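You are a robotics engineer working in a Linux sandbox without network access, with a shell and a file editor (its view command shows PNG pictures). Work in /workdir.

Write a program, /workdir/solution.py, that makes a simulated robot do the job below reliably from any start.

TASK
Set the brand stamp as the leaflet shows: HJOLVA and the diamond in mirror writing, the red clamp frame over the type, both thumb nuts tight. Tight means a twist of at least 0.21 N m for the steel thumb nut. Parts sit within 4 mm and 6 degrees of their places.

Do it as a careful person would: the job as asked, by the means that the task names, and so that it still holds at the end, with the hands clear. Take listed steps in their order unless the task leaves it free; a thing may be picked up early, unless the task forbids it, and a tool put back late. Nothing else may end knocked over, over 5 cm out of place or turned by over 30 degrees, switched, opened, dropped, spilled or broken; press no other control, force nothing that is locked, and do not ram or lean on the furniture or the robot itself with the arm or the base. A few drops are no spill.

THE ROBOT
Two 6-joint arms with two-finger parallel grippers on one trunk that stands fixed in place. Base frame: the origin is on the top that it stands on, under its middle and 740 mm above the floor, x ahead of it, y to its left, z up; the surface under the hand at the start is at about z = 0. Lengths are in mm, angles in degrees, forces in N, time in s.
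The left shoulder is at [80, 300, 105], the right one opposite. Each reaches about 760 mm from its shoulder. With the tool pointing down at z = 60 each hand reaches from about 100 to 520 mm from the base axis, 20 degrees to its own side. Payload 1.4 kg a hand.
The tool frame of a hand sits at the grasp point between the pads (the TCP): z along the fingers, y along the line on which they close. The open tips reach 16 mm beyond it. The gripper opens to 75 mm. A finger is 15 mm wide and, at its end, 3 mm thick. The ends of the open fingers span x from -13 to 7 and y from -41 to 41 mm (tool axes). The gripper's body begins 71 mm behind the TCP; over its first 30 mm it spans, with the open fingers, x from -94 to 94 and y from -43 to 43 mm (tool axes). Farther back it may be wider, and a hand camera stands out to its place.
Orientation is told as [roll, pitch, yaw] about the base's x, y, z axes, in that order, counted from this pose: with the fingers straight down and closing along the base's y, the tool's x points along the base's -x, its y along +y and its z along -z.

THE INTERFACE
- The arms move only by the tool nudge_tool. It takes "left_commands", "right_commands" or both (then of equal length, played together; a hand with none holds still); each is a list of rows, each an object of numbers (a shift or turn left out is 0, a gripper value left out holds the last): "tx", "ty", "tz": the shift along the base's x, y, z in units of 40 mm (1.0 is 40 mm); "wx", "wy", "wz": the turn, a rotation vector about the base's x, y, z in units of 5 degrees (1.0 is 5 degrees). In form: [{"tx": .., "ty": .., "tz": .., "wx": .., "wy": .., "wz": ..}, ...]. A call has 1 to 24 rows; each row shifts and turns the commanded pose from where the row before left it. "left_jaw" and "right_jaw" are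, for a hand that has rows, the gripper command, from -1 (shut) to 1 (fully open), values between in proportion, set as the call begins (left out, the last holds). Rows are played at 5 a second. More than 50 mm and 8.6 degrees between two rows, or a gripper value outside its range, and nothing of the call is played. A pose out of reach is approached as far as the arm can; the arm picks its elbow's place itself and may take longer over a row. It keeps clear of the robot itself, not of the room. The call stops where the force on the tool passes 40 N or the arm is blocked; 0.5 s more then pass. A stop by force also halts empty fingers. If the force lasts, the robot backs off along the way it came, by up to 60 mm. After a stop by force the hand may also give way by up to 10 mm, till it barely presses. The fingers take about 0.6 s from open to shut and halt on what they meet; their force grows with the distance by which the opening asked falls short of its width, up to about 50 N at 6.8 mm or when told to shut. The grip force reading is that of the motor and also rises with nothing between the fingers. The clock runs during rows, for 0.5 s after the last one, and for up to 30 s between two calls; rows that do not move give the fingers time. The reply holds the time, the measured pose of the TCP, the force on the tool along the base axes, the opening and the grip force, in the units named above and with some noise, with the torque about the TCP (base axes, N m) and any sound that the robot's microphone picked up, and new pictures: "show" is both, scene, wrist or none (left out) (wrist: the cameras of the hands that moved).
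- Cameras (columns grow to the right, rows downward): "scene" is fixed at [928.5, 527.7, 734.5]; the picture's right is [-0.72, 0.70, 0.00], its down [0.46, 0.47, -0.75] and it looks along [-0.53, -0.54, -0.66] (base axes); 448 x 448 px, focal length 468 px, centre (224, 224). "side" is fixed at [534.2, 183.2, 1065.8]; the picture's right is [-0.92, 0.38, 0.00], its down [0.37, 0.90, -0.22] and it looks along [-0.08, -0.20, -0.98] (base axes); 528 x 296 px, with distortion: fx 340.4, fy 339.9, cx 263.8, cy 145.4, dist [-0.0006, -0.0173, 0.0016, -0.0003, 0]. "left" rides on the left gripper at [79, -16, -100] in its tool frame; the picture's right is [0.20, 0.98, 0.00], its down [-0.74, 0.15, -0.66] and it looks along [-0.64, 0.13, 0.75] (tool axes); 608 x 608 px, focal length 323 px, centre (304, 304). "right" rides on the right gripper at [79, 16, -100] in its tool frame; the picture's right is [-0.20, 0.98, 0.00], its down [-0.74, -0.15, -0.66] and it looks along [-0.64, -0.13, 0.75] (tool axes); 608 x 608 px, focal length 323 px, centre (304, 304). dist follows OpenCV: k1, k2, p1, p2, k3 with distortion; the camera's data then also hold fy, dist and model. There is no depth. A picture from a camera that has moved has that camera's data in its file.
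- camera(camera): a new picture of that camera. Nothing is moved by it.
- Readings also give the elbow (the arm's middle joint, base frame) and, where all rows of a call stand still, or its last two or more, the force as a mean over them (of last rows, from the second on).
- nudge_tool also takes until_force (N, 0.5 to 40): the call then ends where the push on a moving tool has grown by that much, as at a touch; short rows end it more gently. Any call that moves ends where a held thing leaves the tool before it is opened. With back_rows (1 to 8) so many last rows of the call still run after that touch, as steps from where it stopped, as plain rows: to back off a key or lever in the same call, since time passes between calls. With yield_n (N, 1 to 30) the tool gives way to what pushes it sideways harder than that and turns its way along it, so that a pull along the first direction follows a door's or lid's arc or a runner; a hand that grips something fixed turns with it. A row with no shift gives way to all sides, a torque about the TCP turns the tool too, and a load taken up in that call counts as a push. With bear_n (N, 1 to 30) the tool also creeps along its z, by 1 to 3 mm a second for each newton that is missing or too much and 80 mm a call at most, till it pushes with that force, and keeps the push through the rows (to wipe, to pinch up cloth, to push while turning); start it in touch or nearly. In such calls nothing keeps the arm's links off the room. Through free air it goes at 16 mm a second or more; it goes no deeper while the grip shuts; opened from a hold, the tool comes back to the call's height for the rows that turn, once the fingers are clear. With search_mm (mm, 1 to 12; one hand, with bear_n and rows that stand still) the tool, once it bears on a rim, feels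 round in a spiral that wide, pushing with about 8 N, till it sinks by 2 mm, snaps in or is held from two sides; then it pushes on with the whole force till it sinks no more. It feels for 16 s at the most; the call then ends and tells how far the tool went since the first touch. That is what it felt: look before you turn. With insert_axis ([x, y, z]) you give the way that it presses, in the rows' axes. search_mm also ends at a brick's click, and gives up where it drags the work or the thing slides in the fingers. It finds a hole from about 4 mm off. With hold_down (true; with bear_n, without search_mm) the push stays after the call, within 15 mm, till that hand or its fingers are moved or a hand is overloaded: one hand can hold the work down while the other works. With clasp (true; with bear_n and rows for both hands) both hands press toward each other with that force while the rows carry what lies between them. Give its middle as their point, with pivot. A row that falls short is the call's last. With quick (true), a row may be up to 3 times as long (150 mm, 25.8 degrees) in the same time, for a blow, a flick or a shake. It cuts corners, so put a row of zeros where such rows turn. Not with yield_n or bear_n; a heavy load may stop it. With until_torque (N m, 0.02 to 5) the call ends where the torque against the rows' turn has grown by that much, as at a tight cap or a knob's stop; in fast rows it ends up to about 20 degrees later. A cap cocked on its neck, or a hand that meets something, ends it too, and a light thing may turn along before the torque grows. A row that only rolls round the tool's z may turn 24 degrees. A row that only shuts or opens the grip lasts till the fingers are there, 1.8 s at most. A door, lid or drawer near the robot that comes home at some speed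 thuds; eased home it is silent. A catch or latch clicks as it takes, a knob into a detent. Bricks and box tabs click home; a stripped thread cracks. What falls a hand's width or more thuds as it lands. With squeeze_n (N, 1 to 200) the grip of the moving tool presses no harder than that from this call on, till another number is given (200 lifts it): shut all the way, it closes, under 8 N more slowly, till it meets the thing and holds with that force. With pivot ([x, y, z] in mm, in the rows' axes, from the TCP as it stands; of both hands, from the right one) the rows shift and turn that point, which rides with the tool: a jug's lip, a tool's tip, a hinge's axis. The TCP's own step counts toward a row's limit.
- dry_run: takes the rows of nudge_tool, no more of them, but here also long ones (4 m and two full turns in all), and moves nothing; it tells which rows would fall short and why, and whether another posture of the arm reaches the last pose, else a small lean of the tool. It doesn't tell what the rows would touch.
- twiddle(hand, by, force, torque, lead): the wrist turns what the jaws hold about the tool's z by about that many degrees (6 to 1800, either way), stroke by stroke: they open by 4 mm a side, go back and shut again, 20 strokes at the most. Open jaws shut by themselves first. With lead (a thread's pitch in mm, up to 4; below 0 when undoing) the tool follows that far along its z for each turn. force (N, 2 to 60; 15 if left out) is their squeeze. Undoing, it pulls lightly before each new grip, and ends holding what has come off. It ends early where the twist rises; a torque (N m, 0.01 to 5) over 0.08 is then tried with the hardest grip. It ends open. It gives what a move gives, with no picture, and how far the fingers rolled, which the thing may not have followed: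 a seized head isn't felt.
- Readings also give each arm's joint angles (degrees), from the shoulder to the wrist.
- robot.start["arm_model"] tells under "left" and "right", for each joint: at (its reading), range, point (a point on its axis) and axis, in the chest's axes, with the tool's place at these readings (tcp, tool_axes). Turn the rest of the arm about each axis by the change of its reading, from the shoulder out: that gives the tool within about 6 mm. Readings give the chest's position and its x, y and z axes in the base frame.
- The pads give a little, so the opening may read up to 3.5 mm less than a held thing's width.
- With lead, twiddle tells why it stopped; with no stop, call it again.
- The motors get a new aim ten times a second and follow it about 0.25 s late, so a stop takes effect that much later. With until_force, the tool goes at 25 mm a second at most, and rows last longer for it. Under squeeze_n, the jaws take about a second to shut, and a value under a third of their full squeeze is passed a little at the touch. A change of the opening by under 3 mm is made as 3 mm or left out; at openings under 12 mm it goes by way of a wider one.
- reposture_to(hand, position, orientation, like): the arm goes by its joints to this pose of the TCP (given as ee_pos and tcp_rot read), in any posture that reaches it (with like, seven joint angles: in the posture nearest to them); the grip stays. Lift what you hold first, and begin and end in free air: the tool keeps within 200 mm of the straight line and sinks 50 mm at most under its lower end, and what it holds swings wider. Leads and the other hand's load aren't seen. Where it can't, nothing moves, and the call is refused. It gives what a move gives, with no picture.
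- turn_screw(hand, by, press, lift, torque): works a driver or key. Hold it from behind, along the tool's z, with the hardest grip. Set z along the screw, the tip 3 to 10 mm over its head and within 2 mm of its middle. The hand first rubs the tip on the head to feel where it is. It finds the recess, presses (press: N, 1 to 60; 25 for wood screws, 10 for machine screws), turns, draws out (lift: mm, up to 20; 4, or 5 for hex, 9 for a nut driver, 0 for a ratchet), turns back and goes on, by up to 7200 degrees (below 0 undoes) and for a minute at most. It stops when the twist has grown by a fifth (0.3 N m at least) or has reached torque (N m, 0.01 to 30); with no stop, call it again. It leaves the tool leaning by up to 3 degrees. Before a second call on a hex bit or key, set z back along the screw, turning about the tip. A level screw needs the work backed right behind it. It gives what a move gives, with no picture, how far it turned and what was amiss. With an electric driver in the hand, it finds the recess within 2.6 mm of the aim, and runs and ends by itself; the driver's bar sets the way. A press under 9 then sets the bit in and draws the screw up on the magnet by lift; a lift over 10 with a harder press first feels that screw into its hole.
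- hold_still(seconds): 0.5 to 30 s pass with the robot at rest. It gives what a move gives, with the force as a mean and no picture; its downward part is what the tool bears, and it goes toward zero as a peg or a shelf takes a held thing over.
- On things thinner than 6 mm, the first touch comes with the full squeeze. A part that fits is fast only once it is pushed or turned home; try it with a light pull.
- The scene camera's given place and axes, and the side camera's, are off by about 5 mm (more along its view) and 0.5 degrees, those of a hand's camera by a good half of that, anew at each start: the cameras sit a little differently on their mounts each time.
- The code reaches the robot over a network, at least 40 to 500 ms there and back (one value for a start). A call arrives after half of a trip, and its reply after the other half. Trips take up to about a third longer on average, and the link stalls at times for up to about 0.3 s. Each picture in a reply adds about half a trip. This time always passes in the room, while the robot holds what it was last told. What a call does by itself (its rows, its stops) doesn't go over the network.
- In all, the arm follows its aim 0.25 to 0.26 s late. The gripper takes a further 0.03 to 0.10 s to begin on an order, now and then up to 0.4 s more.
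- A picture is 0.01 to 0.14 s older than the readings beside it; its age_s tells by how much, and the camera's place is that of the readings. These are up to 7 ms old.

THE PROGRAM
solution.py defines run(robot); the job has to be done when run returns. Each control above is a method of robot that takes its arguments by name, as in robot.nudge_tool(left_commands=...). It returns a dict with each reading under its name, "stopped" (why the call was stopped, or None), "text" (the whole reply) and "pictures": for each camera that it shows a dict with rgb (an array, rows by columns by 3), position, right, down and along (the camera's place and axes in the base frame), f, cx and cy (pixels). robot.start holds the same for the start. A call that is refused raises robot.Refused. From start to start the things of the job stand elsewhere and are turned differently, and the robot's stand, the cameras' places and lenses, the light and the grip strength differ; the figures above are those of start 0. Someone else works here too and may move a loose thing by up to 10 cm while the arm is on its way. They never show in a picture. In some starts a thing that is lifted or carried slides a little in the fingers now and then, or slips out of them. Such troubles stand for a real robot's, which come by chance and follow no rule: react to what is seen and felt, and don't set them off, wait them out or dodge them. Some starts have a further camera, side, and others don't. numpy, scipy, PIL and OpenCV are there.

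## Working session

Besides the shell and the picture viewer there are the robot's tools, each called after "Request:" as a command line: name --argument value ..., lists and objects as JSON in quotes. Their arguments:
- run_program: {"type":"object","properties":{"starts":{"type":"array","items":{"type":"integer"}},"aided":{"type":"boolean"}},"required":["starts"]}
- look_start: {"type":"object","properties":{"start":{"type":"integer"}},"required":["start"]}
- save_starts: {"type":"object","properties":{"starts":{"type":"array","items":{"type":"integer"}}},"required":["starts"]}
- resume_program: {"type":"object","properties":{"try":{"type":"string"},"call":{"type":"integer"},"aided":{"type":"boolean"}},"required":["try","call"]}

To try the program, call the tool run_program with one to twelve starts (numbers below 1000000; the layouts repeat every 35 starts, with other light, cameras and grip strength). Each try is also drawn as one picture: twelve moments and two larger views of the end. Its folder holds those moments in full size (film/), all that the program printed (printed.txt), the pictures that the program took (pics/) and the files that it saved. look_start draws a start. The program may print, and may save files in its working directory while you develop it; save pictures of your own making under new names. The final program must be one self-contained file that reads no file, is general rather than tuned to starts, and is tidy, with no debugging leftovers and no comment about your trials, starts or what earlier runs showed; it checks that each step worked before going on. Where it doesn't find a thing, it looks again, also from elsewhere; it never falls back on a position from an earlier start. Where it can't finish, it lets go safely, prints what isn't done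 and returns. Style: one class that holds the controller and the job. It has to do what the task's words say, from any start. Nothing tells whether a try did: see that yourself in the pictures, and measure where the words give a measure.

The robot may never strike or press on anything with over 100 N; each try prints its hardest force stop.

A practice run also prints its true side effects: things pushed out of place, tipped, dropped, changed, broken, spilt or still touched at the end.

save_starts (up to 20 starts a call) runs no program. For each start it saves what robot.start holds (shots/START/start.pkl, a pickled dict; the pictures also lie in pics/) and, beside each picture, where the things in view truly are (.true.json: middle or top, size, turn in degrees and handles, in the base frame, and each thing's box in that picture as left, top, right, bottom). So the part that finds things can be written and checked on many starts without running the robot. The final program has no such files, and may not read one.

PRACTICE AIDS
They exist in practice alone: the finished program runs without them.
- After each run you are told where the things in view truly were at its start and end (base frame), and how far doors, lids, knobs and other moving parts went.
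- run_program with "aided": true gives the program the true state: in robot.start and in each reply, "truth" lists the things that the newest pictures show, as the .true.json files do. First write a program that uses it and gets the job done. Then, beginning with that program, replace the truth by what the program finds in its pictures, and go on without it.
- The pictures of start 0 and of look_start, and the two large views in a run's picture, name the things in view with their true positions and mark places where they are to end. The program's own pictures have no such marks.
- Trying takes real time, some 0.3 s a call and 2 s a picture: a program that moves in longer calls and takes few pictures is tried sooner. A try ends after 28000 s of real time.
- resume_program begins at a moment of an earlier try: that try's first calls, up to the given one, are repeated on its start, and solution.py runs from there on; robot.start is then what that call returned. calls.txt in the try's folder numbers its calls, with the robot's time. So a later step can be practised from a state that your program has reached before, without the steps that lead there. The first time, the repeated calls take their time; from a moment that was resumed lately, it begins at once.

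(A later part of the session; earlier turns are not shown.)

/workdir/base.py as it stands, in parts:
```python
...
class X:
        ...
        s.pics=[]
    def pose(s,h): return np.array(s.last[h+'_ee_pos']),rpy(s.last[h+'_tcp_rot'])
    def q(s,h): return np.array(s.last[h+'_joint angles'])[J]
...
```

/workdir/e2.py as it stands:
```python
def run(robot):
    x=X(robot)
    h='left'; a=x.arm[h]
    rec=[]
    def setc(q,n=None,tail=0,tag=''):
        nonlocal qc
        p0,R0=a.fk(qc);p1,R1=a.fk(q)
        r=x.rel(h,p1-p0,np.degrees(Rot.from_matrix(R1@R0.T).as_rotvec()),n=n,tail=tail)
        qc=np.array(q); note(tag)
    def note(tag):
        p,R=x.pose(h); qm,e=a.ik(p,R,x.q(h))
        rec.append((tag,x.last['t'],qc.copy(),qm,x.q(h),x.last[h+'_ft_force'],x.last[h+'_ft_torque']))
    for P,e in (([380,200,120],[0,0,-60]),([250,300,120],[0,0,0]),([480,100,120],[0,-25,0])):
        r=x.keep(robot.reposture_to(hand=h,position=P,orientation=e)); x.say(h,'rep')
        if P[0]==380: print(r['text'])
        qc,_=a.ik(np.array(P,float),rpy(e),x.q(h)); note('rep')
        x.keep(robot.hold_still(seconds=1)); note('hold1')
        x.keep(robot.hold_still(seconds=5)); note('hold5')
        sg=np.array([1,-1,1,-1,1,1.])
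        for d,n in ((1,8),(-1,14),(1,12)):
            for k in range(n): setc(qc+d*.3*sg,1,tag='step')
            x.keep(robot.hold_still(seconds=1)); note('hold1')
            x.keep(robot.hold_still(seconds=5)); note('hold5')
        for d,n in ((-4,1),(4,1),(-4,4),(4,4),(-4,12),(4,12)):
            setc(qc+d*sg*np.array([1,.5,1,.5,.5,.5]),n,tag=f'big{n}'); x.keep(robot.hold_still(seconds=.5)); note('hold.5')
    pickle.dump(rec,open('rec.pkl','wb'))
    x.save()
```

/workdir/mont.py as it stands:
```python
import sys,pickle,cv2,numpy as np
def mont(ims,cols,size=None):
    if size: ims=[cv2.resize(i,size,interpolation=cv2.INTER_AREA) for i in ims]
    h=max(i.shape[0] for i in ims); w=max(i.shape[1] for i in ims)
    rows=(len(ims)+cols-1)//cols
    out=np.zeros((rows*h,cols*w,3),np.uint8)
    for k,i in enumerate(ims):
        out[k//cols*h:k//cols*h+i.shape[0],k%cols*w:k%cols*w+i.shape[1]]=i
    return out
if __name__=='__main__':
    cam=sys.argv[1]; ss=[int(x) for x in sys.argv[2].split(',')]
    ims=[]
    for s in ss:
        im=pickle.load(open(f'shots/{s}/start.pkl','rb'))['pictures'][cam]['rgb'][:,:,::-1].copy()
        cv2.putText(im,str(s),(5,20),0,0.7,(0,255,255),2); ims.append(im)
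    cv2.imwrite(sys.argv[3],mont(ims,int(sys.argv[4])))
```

View /workdir/v/a.png

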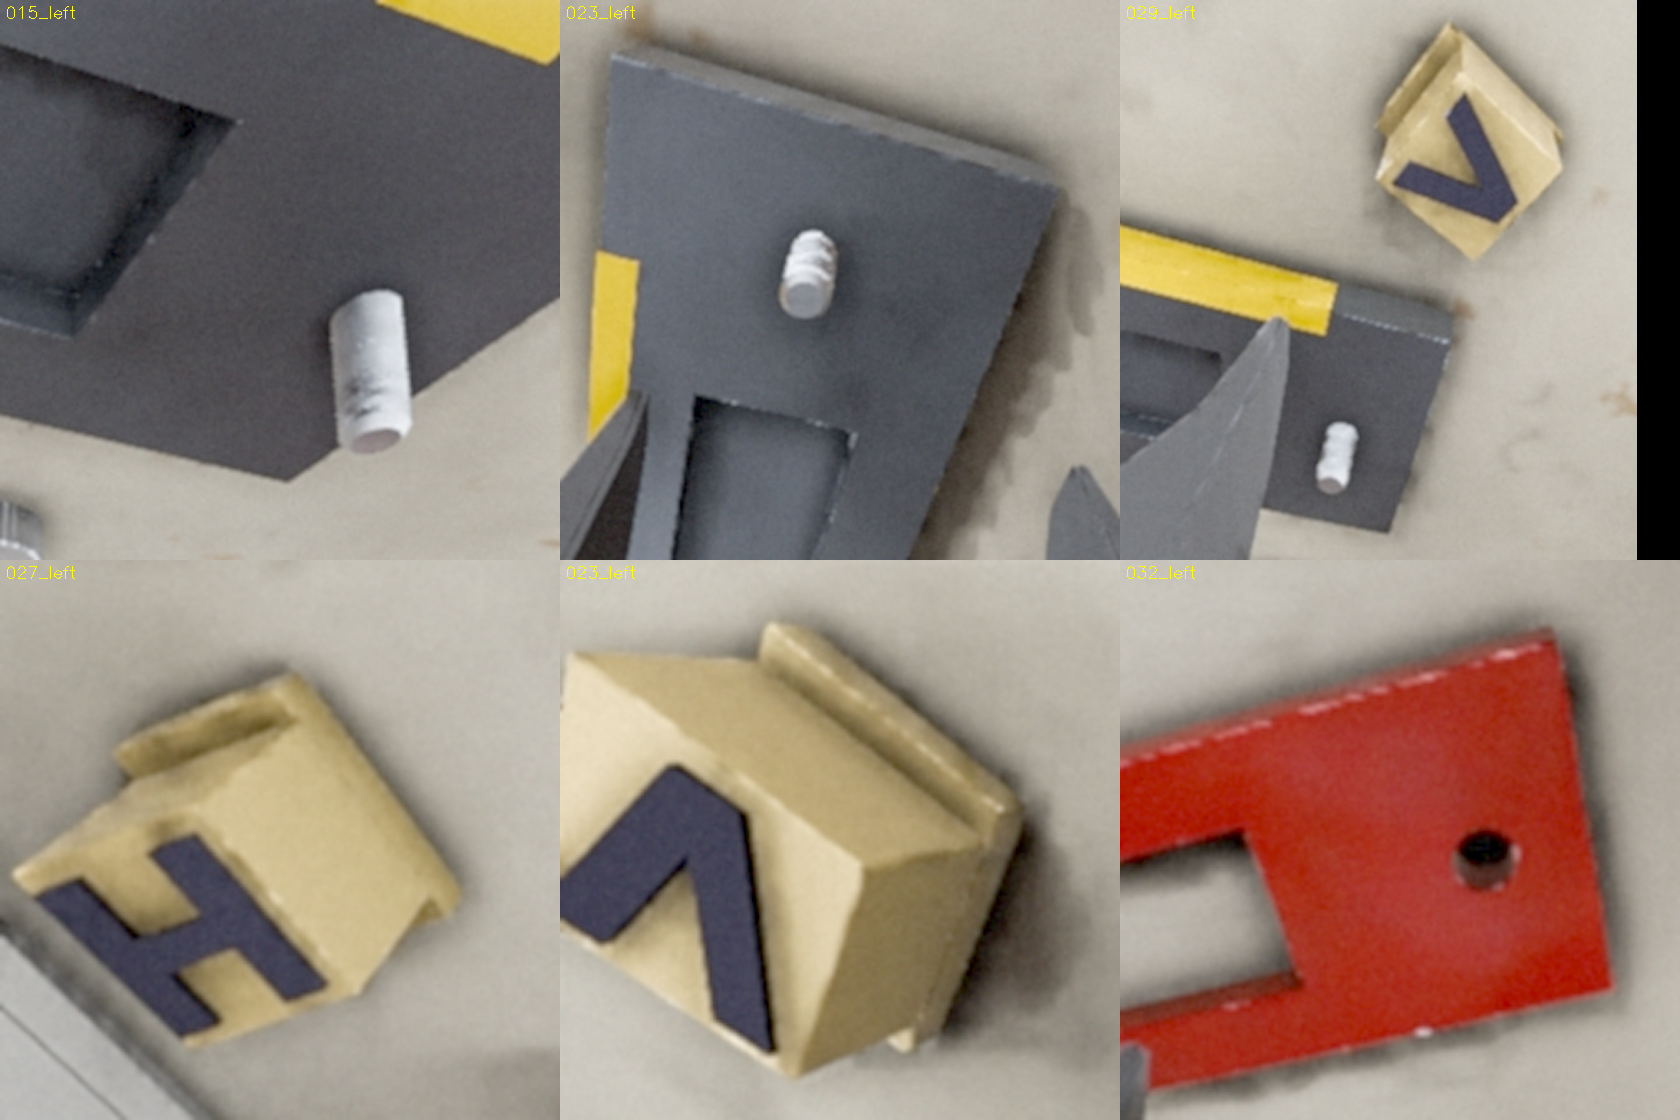

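```bash
cd /workdir; cat > kin.py <<'E'
import numpy as np
from scipy.spatial.transform import Rotation as Rot
DOWN=np.diag([-1.,1.,-1.])
def rv(v): return Rot.from_rotvec(v).as_matrix()
def rlog(R): return Rot.from_matrix(R).as_rotvec()
def rpy(a): return Rot.from_euler('xyz',a,degrees=True).as_matrix()@DOWN
def torpy(R): return Rot.from_matrix(R@DOWN.T).as_euler('xyz',degrees=True)
def rax(i,deg):
    a=np.radians(np.asarray(deg,float)); R=np.zeros(a.shape+(3,3)); j,k=(i+1)%3,(i+2)%3
    R[...,i,i]=1;R[...,j,j]=R[...,k,k]=np.cos(a);R[...,k,j]=np.sin(a);R[...,j,k]=-np.sin(a); return R
def T4(R,p):
    R=np.asarray(R,float);p=np.asarray(p,float)
    T=np.zeros(np.broadcast_shapes(R.shape[:-2],p.shape[:-1])+(4,4));T[...,:3,:3]=R;T[...,:3,3]=p;T[...,3,3]=1;return T
def inv(T):
    Rt=np.swapaxes(T[...,:3,:3],-1,-2); return T4(Rt,-(Rt@T[...,:3,3:])[...,0])
def app(T,P): return np.asarray(P)@np.swapaxes(T[...,:3,:3],-1,-2)+(T[...,None,:3,3] if T.ndim>2 else T[:3,3])
SIDE={'left':1,'right':-1}
TOOL=T4(np.array([[0,0,1.],[0,1,0],[-1,0,0]]),[166.4,0,-44.])
LO=np.array([-148,-88,2,-88,-88,-118.]);HI=np.array([148,118,175,88,88,118.])
def frames(h,q):
    q=np.asarray(q,float)
    F=[T4(rax(2,q[...,0]),[60,300*SIDE[h],105.])]
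    for R,p in ((rax(1,q[...,1]),[20,0,0]),(rax(1,q[...,2]-90),[0,0,264]),(rax(1,q[...,3]),[245,0,60]),(rax(2,q[...,4]),[74,0,0]),(rax(0,q[...,5]),[0,0,0])):
        F.append(F[-1]@T4(R,p))
    return F
def fk(h,q): return frames(h,q)[-1]@TOOL
def ik(h,T):
    W=T@inv(TOOL); w=W[...,:3,3]-[60,300*SIDE[h],105.]
    q0=np.degrees(np.arctan2(w[...,1],w[...,0])); M=rax(2,-q0)@W[...,:3,:3]
    q4=np.degrees(np.arcsin(np.clip(M[...,1,0],-1,1))); a=np.arctan2(-M[...,2,0],M[...,0,0])
    q5=np.degrees(np.arctan2(-M[...,1,2],M[...,1,1]))
    x=np.hypot(w[...,0],w[...,1])-20-74*np.cos(a); z=w[...,2]+74*np.sin(a)
    d=np.hypot(x,z); L1,L2=264,np.hypot(245,60)
    with np.errstate(invalid='ignore'):
        q1=np.degrees(np.arctan2(x,z)-np.arccos((d*d+L1*L1-L2*L2)/(2*d*L1)))
        q2=np.degrees(np.arccos((d*d-L1*L1-L2*L2)/(2*L1*L2))+np.arctan2(60,245))
    return np.stack([q0,q1,q2,np.degrees(a)-q1-q2+90,q4,q5],-1)
def margin(q): return np.nan_to_num(np.minimum(q-LO,HI-q).min(-1),nan=-99)
def toolT(r,h): return T4(rpy(r[h+'_tcp_rot']),r[h+'_ee_pos'])
def camT(p):
    U,_,V=np.linalg.svd(np.array([p['right'],p['down'],p['along']]).T); return T4(U@V,p['position'])
E
python3 - <<'E'
import pickle,numpy as np
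from kin import *
np.set_printoptions(precision=3,suppress=True,linewidth=150)
st,log=pickle.load(open('runs/004_start6/log.pkl','rb'))
for tag,r in log:
    if 'left_ee_pos' in r:
        last=r; q=ik('left',toolT(r,'left')); print(q,r['left_joint angles'],np.abs(fk('left',q)-toolT(r,'left')).max(),ik('right',toolT(r,'right')))
M={h:[] for h in SIDE}
for s in range(35):
    d=pickle.load(open(f'shots/{s}/start.pkl','rb'))
    for h in SIDE:
        m=inv(toolT(d,h))@camT(d['pictures'][h]); M[h].append(np.r_[m[:3,3],np.degrees(rlog(m[:3,:3]))])
for h in SIDE: print(h,np.mean(M[h],0),np.std(M[h],0)); print(rv(np.radians(np.mean(M[h],0)[3:])))
E
```

```text
[-0.404 -9.871 91.734 73.328 -0.379 -0.911] [0.4, -9.9, 0.0, 91.8, 73.3, 89.6, 1.0] 1.1368683772161603e-13 [ 0.588 25.827 73.824 81.533  0.921  0.988]
[-18.316  18.575  91.077  38.652  10.148 -14.085] [18.3, 18.6, 0.0, 91.1, 38.7, 100.1, 14.1] 8.526512829121202e-14 [ 0.588 25.827 73.824 81.533  0.921  0.988]
[-34.32   35.834  62.942  47.905  18.836 -28.356] [34.3, 35.7, 0.0, 63.1, 47.7, 108.8, 28.3] 8.526512829121202e-14 [ 0.588 25.827 73.824 81.533  0.921  0.988]
[-18.336  24.974  72.208  46.916  14.475 -16.518] [18.3, 24.9, 0.0, 72.3, 46.8, 104.5, 16.5] 1.1368683772161603e-13 [ 0.588 25.827 73.824 81.533  0.921  0.988]
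[-34.155  39.862  43.081  58.442  18.969 -24.889] [34.1, 39.8, 0.0, 43.3, 58.2, 108.9, 24.9] 1.9895196601282805e-13 [ 0.574 25.827 73.824 81.533  0.92   0.974]
[-34.753  11.66  104.811  33.705  21.767 -28.537] [34.7, 11.7, 0.0, 104.9, 33.6, 111.7, 28.5] 5.684341886080802e-14 [ 0.588 25.827 73.824 81.533  0.921  0.988]
[-25.63   38.664  57.705  78.805   2.214 -27.823] [25.6, 38.5, 0.0, 57.9, 78.6, 92.2, 27.8] 1.7053025658242404e-13 [ 0.574 25.827 73.824 81.533  0.92   0.974]
[-30.361  47.196  44.409  87.458   0.702 -16.859] [30.4, 47.1, 0.0, 44.6, 87.4, 90.7, 16.8] 1.8474111129762605e-13 [ 0.574 25.827 73.824 81.533  0.92   0.974]
[-31.418  30.695  80.88   70.937   0.763  57.235] [31.4, 30.7, 0.0, 80.9, 70.9, 90.8, -57.3] 2.842170943040401e-14 [ 0.574 25.829 73.799 81.557  0.92   0.974]
[-21.398  30.66   78.376  73.828   0.897 -70.717] [21.4, 30.7, 0.0, 78.4, 73.8, 90.9, 70.7] 1.1368683772161603e-13 [ 0.574 25.829 73.799 81.557  0.92   0.974]
[-21.39   29.755  79.805  73.418   0.887 -77.118] [21.4, 29.8, 0.0, 79.8, 73.4, 90.9, 77.1] 5.684341886080802e-14 [ 0.574 25.829 73.799 81.557  0.92   0.974]
[-18.59   12.217 102.525  65.052  -0.24  -22.29 ] [18.6, 12.2, 0.0, 102.5, 65.1, 89.8, 22.3] 5.684341886080802e-14 [ 0.574 25.829 73.799 81.557  0.92   0.974]
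[-42.777 -21.562 133.233  66.049  -0.648 -11.77 ] [42.8, -21.6, 0.0, 133.3, 66.0, 89.4, 11.8] 5.684341886080802e-14 [ 0.574 25.829 73.799 81.557  0.92   0.974]
[ -9.058  -3.767 124.608  61.439  -0.298  -7.452] [9.0, -3.8, 0.0, 124.7, 61.4, 89.7, 7.4] 5.684341886080802e-14 [ 0.574 25.829 73.799 81.557  0.92   0.974]
[-4.768 24.98  85.662 66.819 -0.233 -6.062] [4.8, 25.0, 0.0, 85.7, 66.8, 89.7, 6.1] 5.684341886080802e-14 [ 0.574 25.829 73.799 81.557  0.92   0.974]
left [ 78.777 -16.22  -99.825 -34.357 -27.962  74.714] [0.963 0.807 0.254 0.052 0.054 0.048]
[[ 0.203 -0.739 -0.643]
 [ 0.979  0.153  0.133]
 [-0.    -0.657  0.754]]
right [ 78.747  16.278 -99.648 -29.513 -36.254  96.824] [0.535 0.672 0.237 0.061 0.057 0.055]
[[-0.203 -0.738 -0.643]
 [ 0.979 -0.153 -0.133]
 [-0.    -0.657  0.754]]
```

```bash
cd /workdir; python3 - <<'E'
import pickle,numpy as np,cv2
from kin import *
from mont import mont
np.set_printoptions(precision=2,suppress=True,linewidth=150)
ims=[]
for s in range(35):
    d=pickle.load(open(f'shots/{s}/start.pkl','rb'))
    m=inv(toolT(d,'left'))@camT(d['pictures']['left'])
    if s<10: print(s,m[:3,3],d['pictures']['left']['age_s'],d['pictures']['left']['f'],d['pictures']['left']['cx'])
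    if s<16: ims.append(cv2.resize(d['pictures']['left']['rgb'][220:320,190:430,::-1],None,fx=1.5,fy=1.5))
cv2.imwrite('v/a.png',mont(ims,4))
st,log=pickle.load(open('runs/004_start6/log.pkl','rb'))
for tag,r in log:
    if 'left_ee_pos' in r: last=r
    else:
        m=inv(toolT(last,'left'))@camT(r['pictures']['left']); print(m[:3,3],np.degrees(rlog(m[:3,:3])),r['pictures']['left']['age_s'])
E
```

```text
0 [  78.72  -17.23 -100.29] 0.03 322.7 304.0
1 [ 77.93 -15.16 -99.85] 0.043 322.7 304.0
2 [ 77.53 -16.94 -99.81] 0.05 322.7 304.0
3 [ 78.85 -15.26 -99.89] 0.036 322.7 304.0
4 [ 79.73 -16.27 -99.59] 0.042 322.7 304.0
5 [ 76.99 -14.95 -98.63] 0.034 322.7 304.0
6 [ 80.03 -16.02 -99.99] 0.049 322.7 304.0
7 [ 79.97 -16.77 -99.69] 0.116 322.7 304.0
8 [ 78.17 -15.06 -99.92] 0.017 322.7 304.0
9 [ 79.68 -16.35 -99.7 ] 0.024 322.7 304.0
[ 76.9  -16.84 -99.93] [-34.99 -28.51  74.22] 0.041
[  82.16  -14.96 -101.9 ] [-34.62 -26.97  74.98] 0.026
[  79.99  -14.19 -101.07] [-33.88 -28.4   75.21] 0.027
[  82.78  -14.94 -102.62] [-34.38 -26.86  75.24] 0.055
[ 77.54 -17.96 -98.67] [-34.89 -28.72  73.76] 0.026
[  84.46  -13.99 -104.07] [-33.34 -26.43  75.44] 0.027
[  80.64  -15.72 -100.38] [-34.25 -27.97  74.94] 0.029
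[ 78.8  -14.05 -99.34] [-34.63 -28.28  75.96] 0.026
[ 79.08 -16.99 -99.34] [-34.56 -27.59  73.69] 0.023
[ 80.05 -13.87 -99.77] [-34.14 -28.56  75.68] 0.047
[  80.67  -16.77 -100.32] [-34.29 -27.82  74.9 ] 0.044
[ 79.84 -15.92 -99.48] [-34.42 -28.02  74.61] 0.036
[  82.08  -15.13 -101.75] [-33.82 -27.17  74.82] 0.044
```

View /workdir/v/a.png

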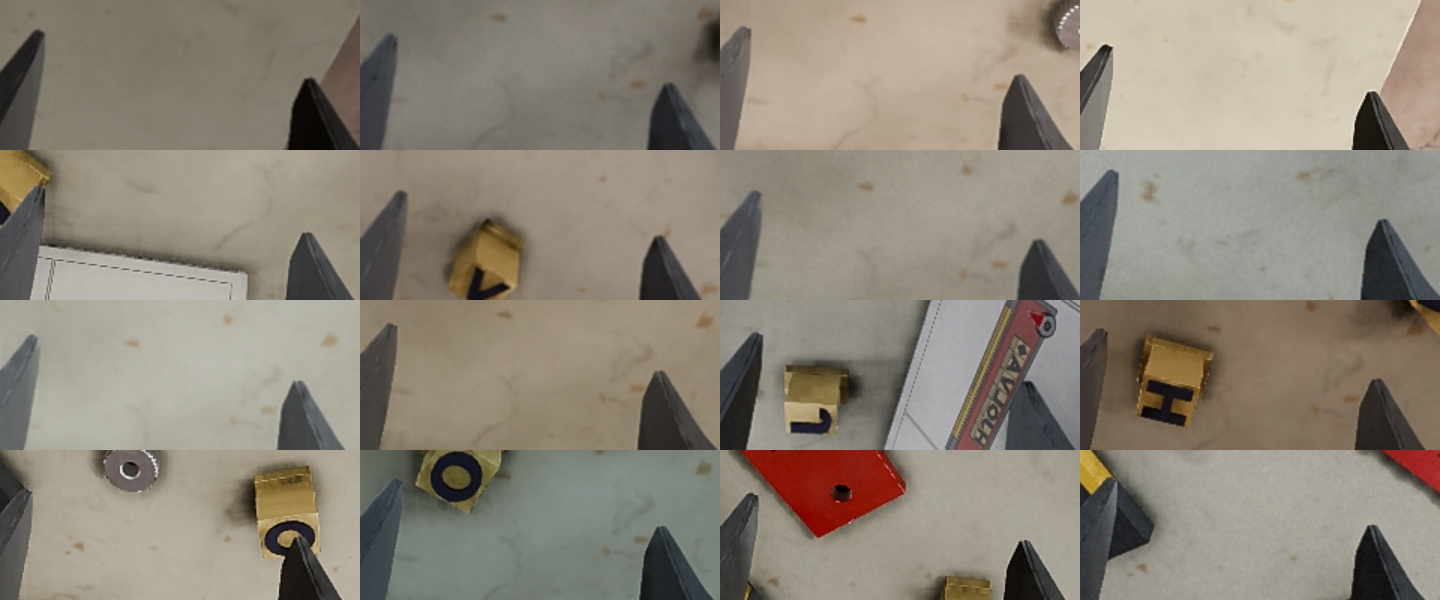

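```bash
cd /workdir; cat > base.py <<'E'
import pickle,time
MOUNT={'left':T4(rv(np.radians([-34.357,-27.962,74.714])),[78.8,-16.2,-99.8]),'right':T4(rv(np.radians([-29.513,-36.254,96.824])),[78.8,16.2,-99.8])}
class X:
    def __init__(s,robot):
        s.r=robot; s.last=robot.start; s.log=[]
        s.cmd={h:s.q(h) for h in SIDE}
    def T(s,h): return toolT(s.last,h)
    def q(s,h): return ik(h,s.T(h))
    def keep(s,r,tag=''):
        if 'left_ee_pos' in r: s.last=r
        s.log.append((tag,{k:v for k,v in r.items() if k!='text'},{h:s.cmd[h].copy() for h in SIDE}))
        return r
    def say(s,h,tag=''):
        r=s.last
        print(tag,'t',r['t'],h,r[h+'_ee_pos'],r[h+'_tcp_rot'],'F',r[h+'_ft_force'],'T',r[h+'_ft_torque'],'w',r[h+'_width'],r[h+'_gripper_force'],'q',s.q(h).round(1),r['stopped'])
    def rows(s,h,Ts):
        return [dict(zip(('tx','ty','tz','wx','wy','wz'),map(float,np.r_[(b[:3,3]-a[:3,3])/40,np.degrees(rlog(b[:3,:3]@a[:3,:3].T))/5]))) for a,b in zip(Ts[:-1],Ts[1:])]
    def play(s,h,rows,tag='',show=None,jaw=None,**kw):
        if jaw is not None: kw[h+'_jaw']=jaw
        while rows:
            if show and len(rows)<=24: kw['show']=show
            r=s.keep(s.r.nudge_tool(**{h+'_commands':rows[:24]},**kw),(tag,h)); rows=rows[24:]
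            if r['stopped']: print('STOP',r['stopped']); break
        return r
    def goq(s,h,q,tail=0,step=40,astep=7,**kw):
        for n in range(1,200):
            Ts=fk(h,np.linspace(s.cmd[h],q,n+1)); rows=s.rows(h,Ts)
            if all(np.linalg.norm([r['tx'],r['ty'],r['tz']])*40<step and np.linalg.norm([r['wx'],r['wy'],r['wz']])*5<astep for r in rows): break
        s.cmd[h]=np.array(q,float)
        return s.play(h,rows+[{'tx':0.}]*tail,**kw)
    def save(s): pickle.dump((s.r.start,s.log),open('log.pkl','wb'))
def truth(r):
    out={}
    for t in r['truth']:
        n=t['name'].replace('letter ','').replace(' type','').replace('steel thumb ','').replace('stamp ','').replace('clamp ','')
        if n=='nut': n='nut2' if 'nut1' in out else 'nut1'
        out[n]=t
    return out
E
cat > e3.py <<'E'
BODY=np.array([[0,40,16],[0,-40,16],[95,0,-100],[95,0,-80],[-94,43,-71],[-94,-43,-71],[0,70,-71],[0,-70,-71],[-44,0,-170.]])
def run(robot):
    x=X(robot); tr=truth(robot.start); rng=np.random.default_rng(1)
    L=tr['leaflet']; Li=inv(T4(rax(2,L['yaw']),L['centre']))
    def safe(h,Q):
        P=app(fk(h,Q),BODY)
        l=app(Li,P.reshape(-1,3)).reshape(P.shape)
        ok=(P[...,2].min(-1)>62)&(np.hypot(P[...,0],P[...,1]).min(-1)>130)
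        return ok&((l[...,1]<-130+np.clip(P[...,2],0,265)*.3).all(-1))&(P[...,0].min(-1)>90)
    park={h:np.array([35*SIDE[h],-15,105,70,0,0.]) for h in SIDE}
    for h in SIDE: x.goq(h,park[h])
    for h in SIDE:
        Q=rng.uniform([-75,-30,20,0,-45,-112],[75,70,140,85,45,112],(200000,6)); Q=Q[safe(h,Q)]
        C=inv(fk(h,Q)@MOUNT[h]); views=[]
        for n,t in tr.items():
            if n in ('leaflet','trial roll'): continue
            big=n in('chase','frame')
            pts=np.array([t['centre']],float)
            if big: pts=pts+np.array([[-1],[1]])*rax(2,t['yaw'])[:,0]*140
            c=app(C,pts); u=c[...,:2]/c[...,2:]*323+304; d=np.linalg.norm(c,axis=-1).mean(-1)
            ok=((c[...,2]>0)&(u[...,0]>(20 if big else 130))&(u[...,0]<(588 if big else 480))&(u[...,1]>(30 if big else 80))&(u[...,1]<(260 if big else 190))).all(-1)
            ok&=d<(340 if big else 200)
            idx=np.nonzero(ok)[0]
            if len(idx)<30: continue
            k={'chase':12,'frame':3,'nut1':1,'nut2':1}.get(n,3)
            sel=[idx[0]]
            for _ in range(k-1): sel.append(idx[np.argmax(np.min([np.linalg.norm((Q[idx]-Q[j])*[2,1,1,1,1,.7],axis=1) for j in sel],0))])
            views+=[(n,Q[j]) for j in sel]
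        print(h,len(views))
        mid=np.array([-30*SIDE[h],-5,85,75,0,0.])
        while views:
            j=int(np.argmin([np.abs(q-x.cmd[h]).max() for n,q in views])); n,q=views.pop(j)
            if not safe(h,np.linspace(x.cmd[h],q,30)).all():
                if not safe(h,np.linspace(mid,q,30)).all() or not safe(h,np.linspace(mid,x.cmd[h],30)).all(): print('skip',n); continue
                x.goq(h,mid)
            x.goq(h,q,tail=5,show='wrist',tag=n)
        x.goq(h,mid); x.goq(h,park[h])
    x.save()
E
cat kin.py base.py e3.py > solution.py
```

```text
(no output)
```

Request:
run_program --starts '[6,16,25]' --aided true

```text
start 6: the program ran to its end; ended at 269 s after 77 calls; force stops 0; side effects: none; picture: runs/006_start6/film.png
truly, at the start (base frame, mm): stamp chase middle [380.0, 50.0, 20.0], turned -90.0 degrees; diamond type middle [266.0, -260.0, 18.0], turned -70.0 degrees; letter a type middle [434.0, -257.0, 18.0], turned 130.0 degrees; letter v type middle [295.0, 182.0, 18.0], turned 155.0 degrees; letter l type middle [332.0, -306.0, 18.0], turned -96.0 degrees; letter o type middle [292.0, 436.0, 18.0], turned 149.0 degrees; letter j type middle [429.0, -143.0, 18.0], turned 175.0 degrees; letter h type middle [494.0, 80.0, 18.0], turned -2.0 degrees; clamp frame middle [136.0, 90.0, 5.0], turned -92.0 degrees; steel thumb nut middle [482.0, 158.0, 6.0], turned -22.0 degrees; steel thumb nut middle [229.0, -32.0, 6.0], turned 117.0 degrees; leaflet middle [638.0, 63.0, 133.0], turned -93.0 degrees; trial roll middle [690.0, -500.0, 49.0], turned -130.0 degrees
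truly, at the end (base frame, mm): stamp chase middle [380.0, 50.0, 20.0], turned -90.0 degrees; diamond type middle [266.0, -260.0, 18.0], turned -70.0 degrees; letter a type middle [434.0, -257.0, 18.0], turned 130.0 degrees; letter v type middle [295.0, 182.0, 18.0], turned 155.0 degrees; letter l type middle [332.0, -306.0, 18.0], turned -96.0 degrees; letter o type middle [292.0, 436.0, 18.0], turned 149.0 degrees; letter j type middle [429.0, -143.0, 18.0], turned 175.0 degrees; letter h type middle [494.0, 80.0, 18.0], turned -2.0 degrees; clamp frame middle [136.0, 90.0, 5.0], turned -92.0 degrees; steel thumb nut middle [482.0, 158.0, 6.0], turned -22.0 degrees; steel thumb nut middle [229.0, -32.0, 6.0], turned 117.0 degrees
left 29
right 31

start 16: the program ran to its end; ended at 268 s after 74 calls; force stops 0; side effects: none; picture: runs/006_start16/film.png
truly, at the start (base frame, mm): stamp chase middle [370.0, 32.0, 20.0], turned 94.0 degrees; diamond type middle [476.0, -67.0, 18.0], turned 41.0 degrees; letter a type middle [471.0, 7.0, 18.0], turned 28.0 degrees; letter v type middle [332.0, 288.0, 18.0], turned -40.0 degrees; letter l type middle [489.0, 107.0, 18.0], turned -52.0 degrees; letter o type middle [127.0, 239.0, 18.0], turned -13.0 degrees; letter j type middle [340.0, -212.0, 18.0], turned 41.0 degrees; letter h type middle [422.0, 315.0, 18.0], turned -128.0 degrees; clamp frame middle [251.0, 63.0, 5.0], turned -87.0 degrees; steel thumb nut middle [161.0, 341.0, 6.0], turned -25.0 degrees; steel thumb nut middle [182.0, -78.0, 6.0], turned -22.0 degrees; leaflet middle [643.0, 61.0, 133.0], turned -92.0 degrees; trial roll middle [690.0, -500.0, 49.0], turned -130.0 degrees
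truly, at the end (base frame, mm): stamp chase middle [370.0, 32.0, 20.0], turned 94.0 degrees; diamond type middle [476.0, -67.0, 18.0], turned 41.0 degrees; letter a type middle [471.0, 7.0, 18.0], turned 28.0 degrees; letter v type middle [332.0, 288.0, 18.0], turned -40.0 degrees; letter l type middle [489.0, 107.0, 18.0], turned -52.0 degrees; letter o type middle [127.0, 239.0, 18.0], turned -13.0 degrees; letter j type middle [340.0, -212.0, 18.0], turned 41.0 degrees; letter h type middle [422.0, 315.0, 18.0], turned -128.0 degrees; clamp frame middle [251.0, 63.0, 5.0], turned -87.0 degrees; steel thumb nut middle [161.0, 341.0, 6.0], turned -25.0 degrees; steel thumb nut middle [182.0, -78.0, 6.0], turned -22.0 degrees
left 33
right 24

start 25: the program ran to its end; ended at 253 s after 77 calls; force stops 0; side effects: none; picture: runs/006_start25/film.png
truly, at the start (base frame, mm): stamp chase middle [394.0, 94.0, 20.0], turned -85.0 degrees; diamond type middle [345.0, -319.0, 18.0], turned -12.0 degrees; letter a type middle [316.0, -133.0, 18.0], turned 144.0 degrees; letter v type middle [258.0, 154.0, 18.0], turned 103.0 degrees; letter l type middle [498.0, 111.0, 18.0], turned -82.0 degrees; letter o type middle [322.0, 366.0, 18.0], turned -32.0 degrees; letter j type middle [314.0, -221.0, 18.0], turned -54.0 degrees; letter h type middle [261.0, 412.0, 18.0], turned -98.0 degrees; clamp frame middle [210.0, -28.0, 5.0], turned 102.0 degrees; steel thumb nut middle [478.0, 374.0, 6.0], turned 23.0 degrees; steel thumb nut middle [434.0, -98.0, 6.0], turned 32.0 degrees; leaflet middle [649.0, 32.0, 133.0], turned -88.0 degrees; trial roll middle [690.0, -500.0, 49.0], turned -130.0 degrees
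truly, at the end (base frame, mm): stamp chase middle [394.0, 94.0, 20.0], turned -85.0 degrees; diamond type middle [345.0, -319.0, 18.0], turned -12.0 degrees; letter a type middle [316.0, -133.0, 18.0], turned 144.0 degrees; letter v type middle [258.0, 154.0, 18.0], turned 103.0 degrees; letter l type middle [498.0, 111.0, 18.0], turned -82.0 degrees; letter o type middle [322.0, 366.0, 18.0], turned -32.0 degrees; letter j type middle [314.0, -221.0, 18.0], turned -54.0 degrees; letter h type middle [261.0, 412.0, 18.0], turned -98.0 degrees; clamp frame middle [210.0, -28.0, 5.0], turned 102.0 degrees; steel thumb nut middle [478.0, 374.0, 6.0], turned 23.0 degrees; steel thumb nut middle [434.0, -98.0, 6.0], turned 32.0 degrees
left 30
right 28
```

```bash
cd /workdir; ls runs; du -sh runs/*; df -h . | tail -1
```

```text
003_start7
004_start6
005_start41
005_start6
006_start16
006_start25
006_start6
1.6M	runs/003_start7
29M	runs/004_start6
8.7M	runs/005_start41
8.7M	runs/005_start6
99M	runs/006_start16
100M	runs/006_start25
102M	runs/006_start6
/dev/vda        252G  1.9G   80G   3% /
```

```bash
cd /workdir; cat > data.py <<'E'
import pickle,numpy as np,cv2
from kin import *
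from base import truth,MOUNT
def load(run):
    st,log=pickle.load(open(f'runs/{run}/log.pkl','rb')); tr=truth(st); V=[]
    for tag,r,cmd in log:
        for h in SIDE:
            if h in r.get('pictures',{}):
                p=r['pictures'][h]; V.append(dict(tag=tag[0],h=h,rgb=p['rgb'],C=camT(p),T=toolT(r,h),q=ik(h,toolT(r,h)),cmd=cmd[h],r=r))
    return tr,V
def objT(t): return T4(rax(2,t['yaw']),t['centre'][:2]+[0.])
def proj(M,P):
    c=app(M,P); return c[...,:2]/c[...,2:]*322.7+303.5
def box(x0,x1,y0,y1,z0,z1):
    E=[]
    for z in (z0,z1):
        E+=[[(x0,y0,z),(x1,y0,z)],[(x1,y0,z),(x1,y1,z)],[(x1,y1,z),(x0,y1,z)],[(x0,y1,z),(x0,y0,z)]]
    E+=[[(x,y,z0),(x,y,z1)] for x in (x0,x1) for y in (y0,y1)]
    return np.array(E,float)
def draw(im,M,E,col=(0,255,0),s=1):
    for a,b in E:
        P=np.linspace(a,b,12); c=app(M,P); u=proj(M,P)[c[:,2]>20]
        if len(u)>1: cv2.polylines(im,[np.round(((u+.5)*s-.5)*16).astype(np.int32)],False,col,1,cv2.LINE_AA,4)
E
python3 - <<'E'
from data import *
from mont import mont
np.set_printoptions(precision=4,suppress=True,linewidth=150)
ims=[]
for run in ('006_start6','006_start16','006_start25'):
    tr,V=load(run)
    for h in SIDE:
        m=np.array([inv(v['T'])@v['C'] for v in V if v['h']==h]); print(h,m[:,:3,3].mean(0),m[:,:3,3].std(0),np.degrees(rlog(m[:,:3,:3])).mean(0))
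    for v in [v for v in V if v['tag']=='chase'][::6]:
        im=v['rgb'][:,:,::-1].copy()
        for n,t in tr.items():
            s=np.array(t['size'])/2
            if n=='chase': s[2]=8
            if n!='leaflet': draw(im,inv(v['C'])@objT(t),box(-s[0],s[0],-s[1],s[1],0,2*s[2]))
        ims.append(im[:400])
cv2.imwrite('v/a.png',cv2.resize(mont(ims[:12],4),None,fx=.75,fy=.75,interpolation=cv2.INTER_AREA))
E
```

```text
Traceback (most recent call last):
  File "<stdin>", line 1, in <module>
  File "/workdir/data.py", line 3, in <module>
    from base import truth,MOUNT
  File "/workdir/base.py", line 2, in <module>
    MOUNT={'left':T4(rv(np.radians([-34.357,-27.962,74.714])),[78.8,-16.2,-99.8]),'right':T4(rv(np.radians([-29.513,-36.254,96.824])),[78.8,16.2,-99.8])}
                  ^^
NameError: name 'T4' is not defined
```

View /workdir/v/a.png

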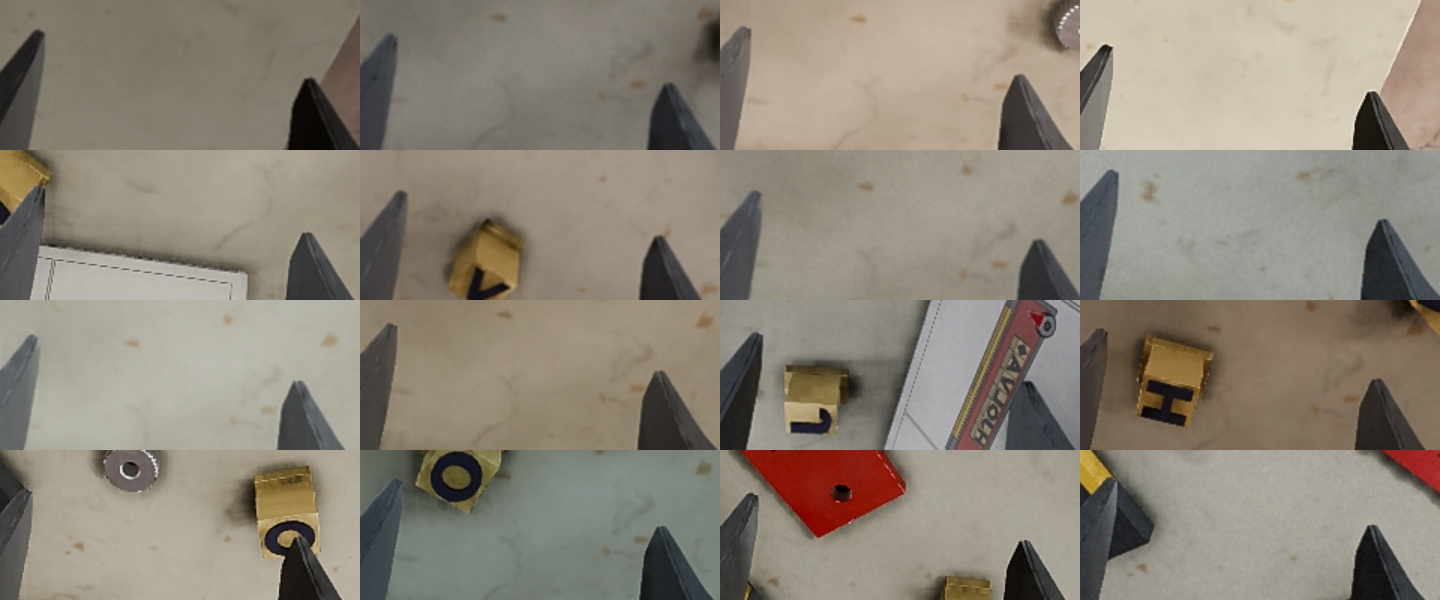

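```bash
cd /workdir; sed -i 's/^from base import truth,MOUNT/exec(open("\/workdir\/base.py").read())/' data.py
cat > t1.py <<'E'
from data import *
from mont import mont
np.set_printoptions(precision=4,suppress=True,linewidth=150)
ims=[]
for run in ('006_start6','006_start16','006_start25'):
    tr,V=load(run)
    for h in SIDE:
        m=np.array([inv(v['T'])@v['C'] for v in V if v['h']==h]); print(h,m[:,:3,3].mean(0),m[:,:3,3].std(0),np.degrees(rlog(m[:,:3,:3])).mean(0))
    for v in [v for v in V if v['tag']=='chase'][::6]:
        im=v['rgb'][:,:,::-1].copy()
        for n,t in tr.items():
            s=np.array(t['size'])/2
            if n=='chase': s[2]=8
            if n!='leaflet': draw(im,inv(v['C'])@objT(t),box(-s[0],s[0],-s[1],s[1],0,2*s[2]))
        ims.append(im[:400])
cv2.imwrite('v/a.png',cv2.resize(mont(ims[:12],4),None,fx=.75,fy=.75,interpolation=cv2.INTER_AREA))
E
rm v/a.png; python3 t1.py
```

```text
left [  79.1743  -16.7106 -100.427 ] [0.8691 0.7913 0.3942] [-34.3657 -27.9632  74.7024]
right [  78.9989   16.4189 -100.0346] [0.6443 0.671  0.322 ] [-29.518  -36.2327  96.8066]
left [  78.937   -16.4153 -100.3849] [0.8066 0.8452 0.3648] [-34.3498 -27.9728  74.6817]
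right [  79.1753   16.477  -100.1492] [0.5261 0.5802 0.304 ] [-29.4395 -36.2423  96.822 ]
left [ 78.6364 -15.9828 -99.833 ] [0.8668 0.8653 0.5091] [-34.342  -27.9858  74.7307]
right [ 78.7355  16.6073 -99.5355] [0.5581 0.5694 0.3691] [-29.5129 -36.2637  96.8491]
```

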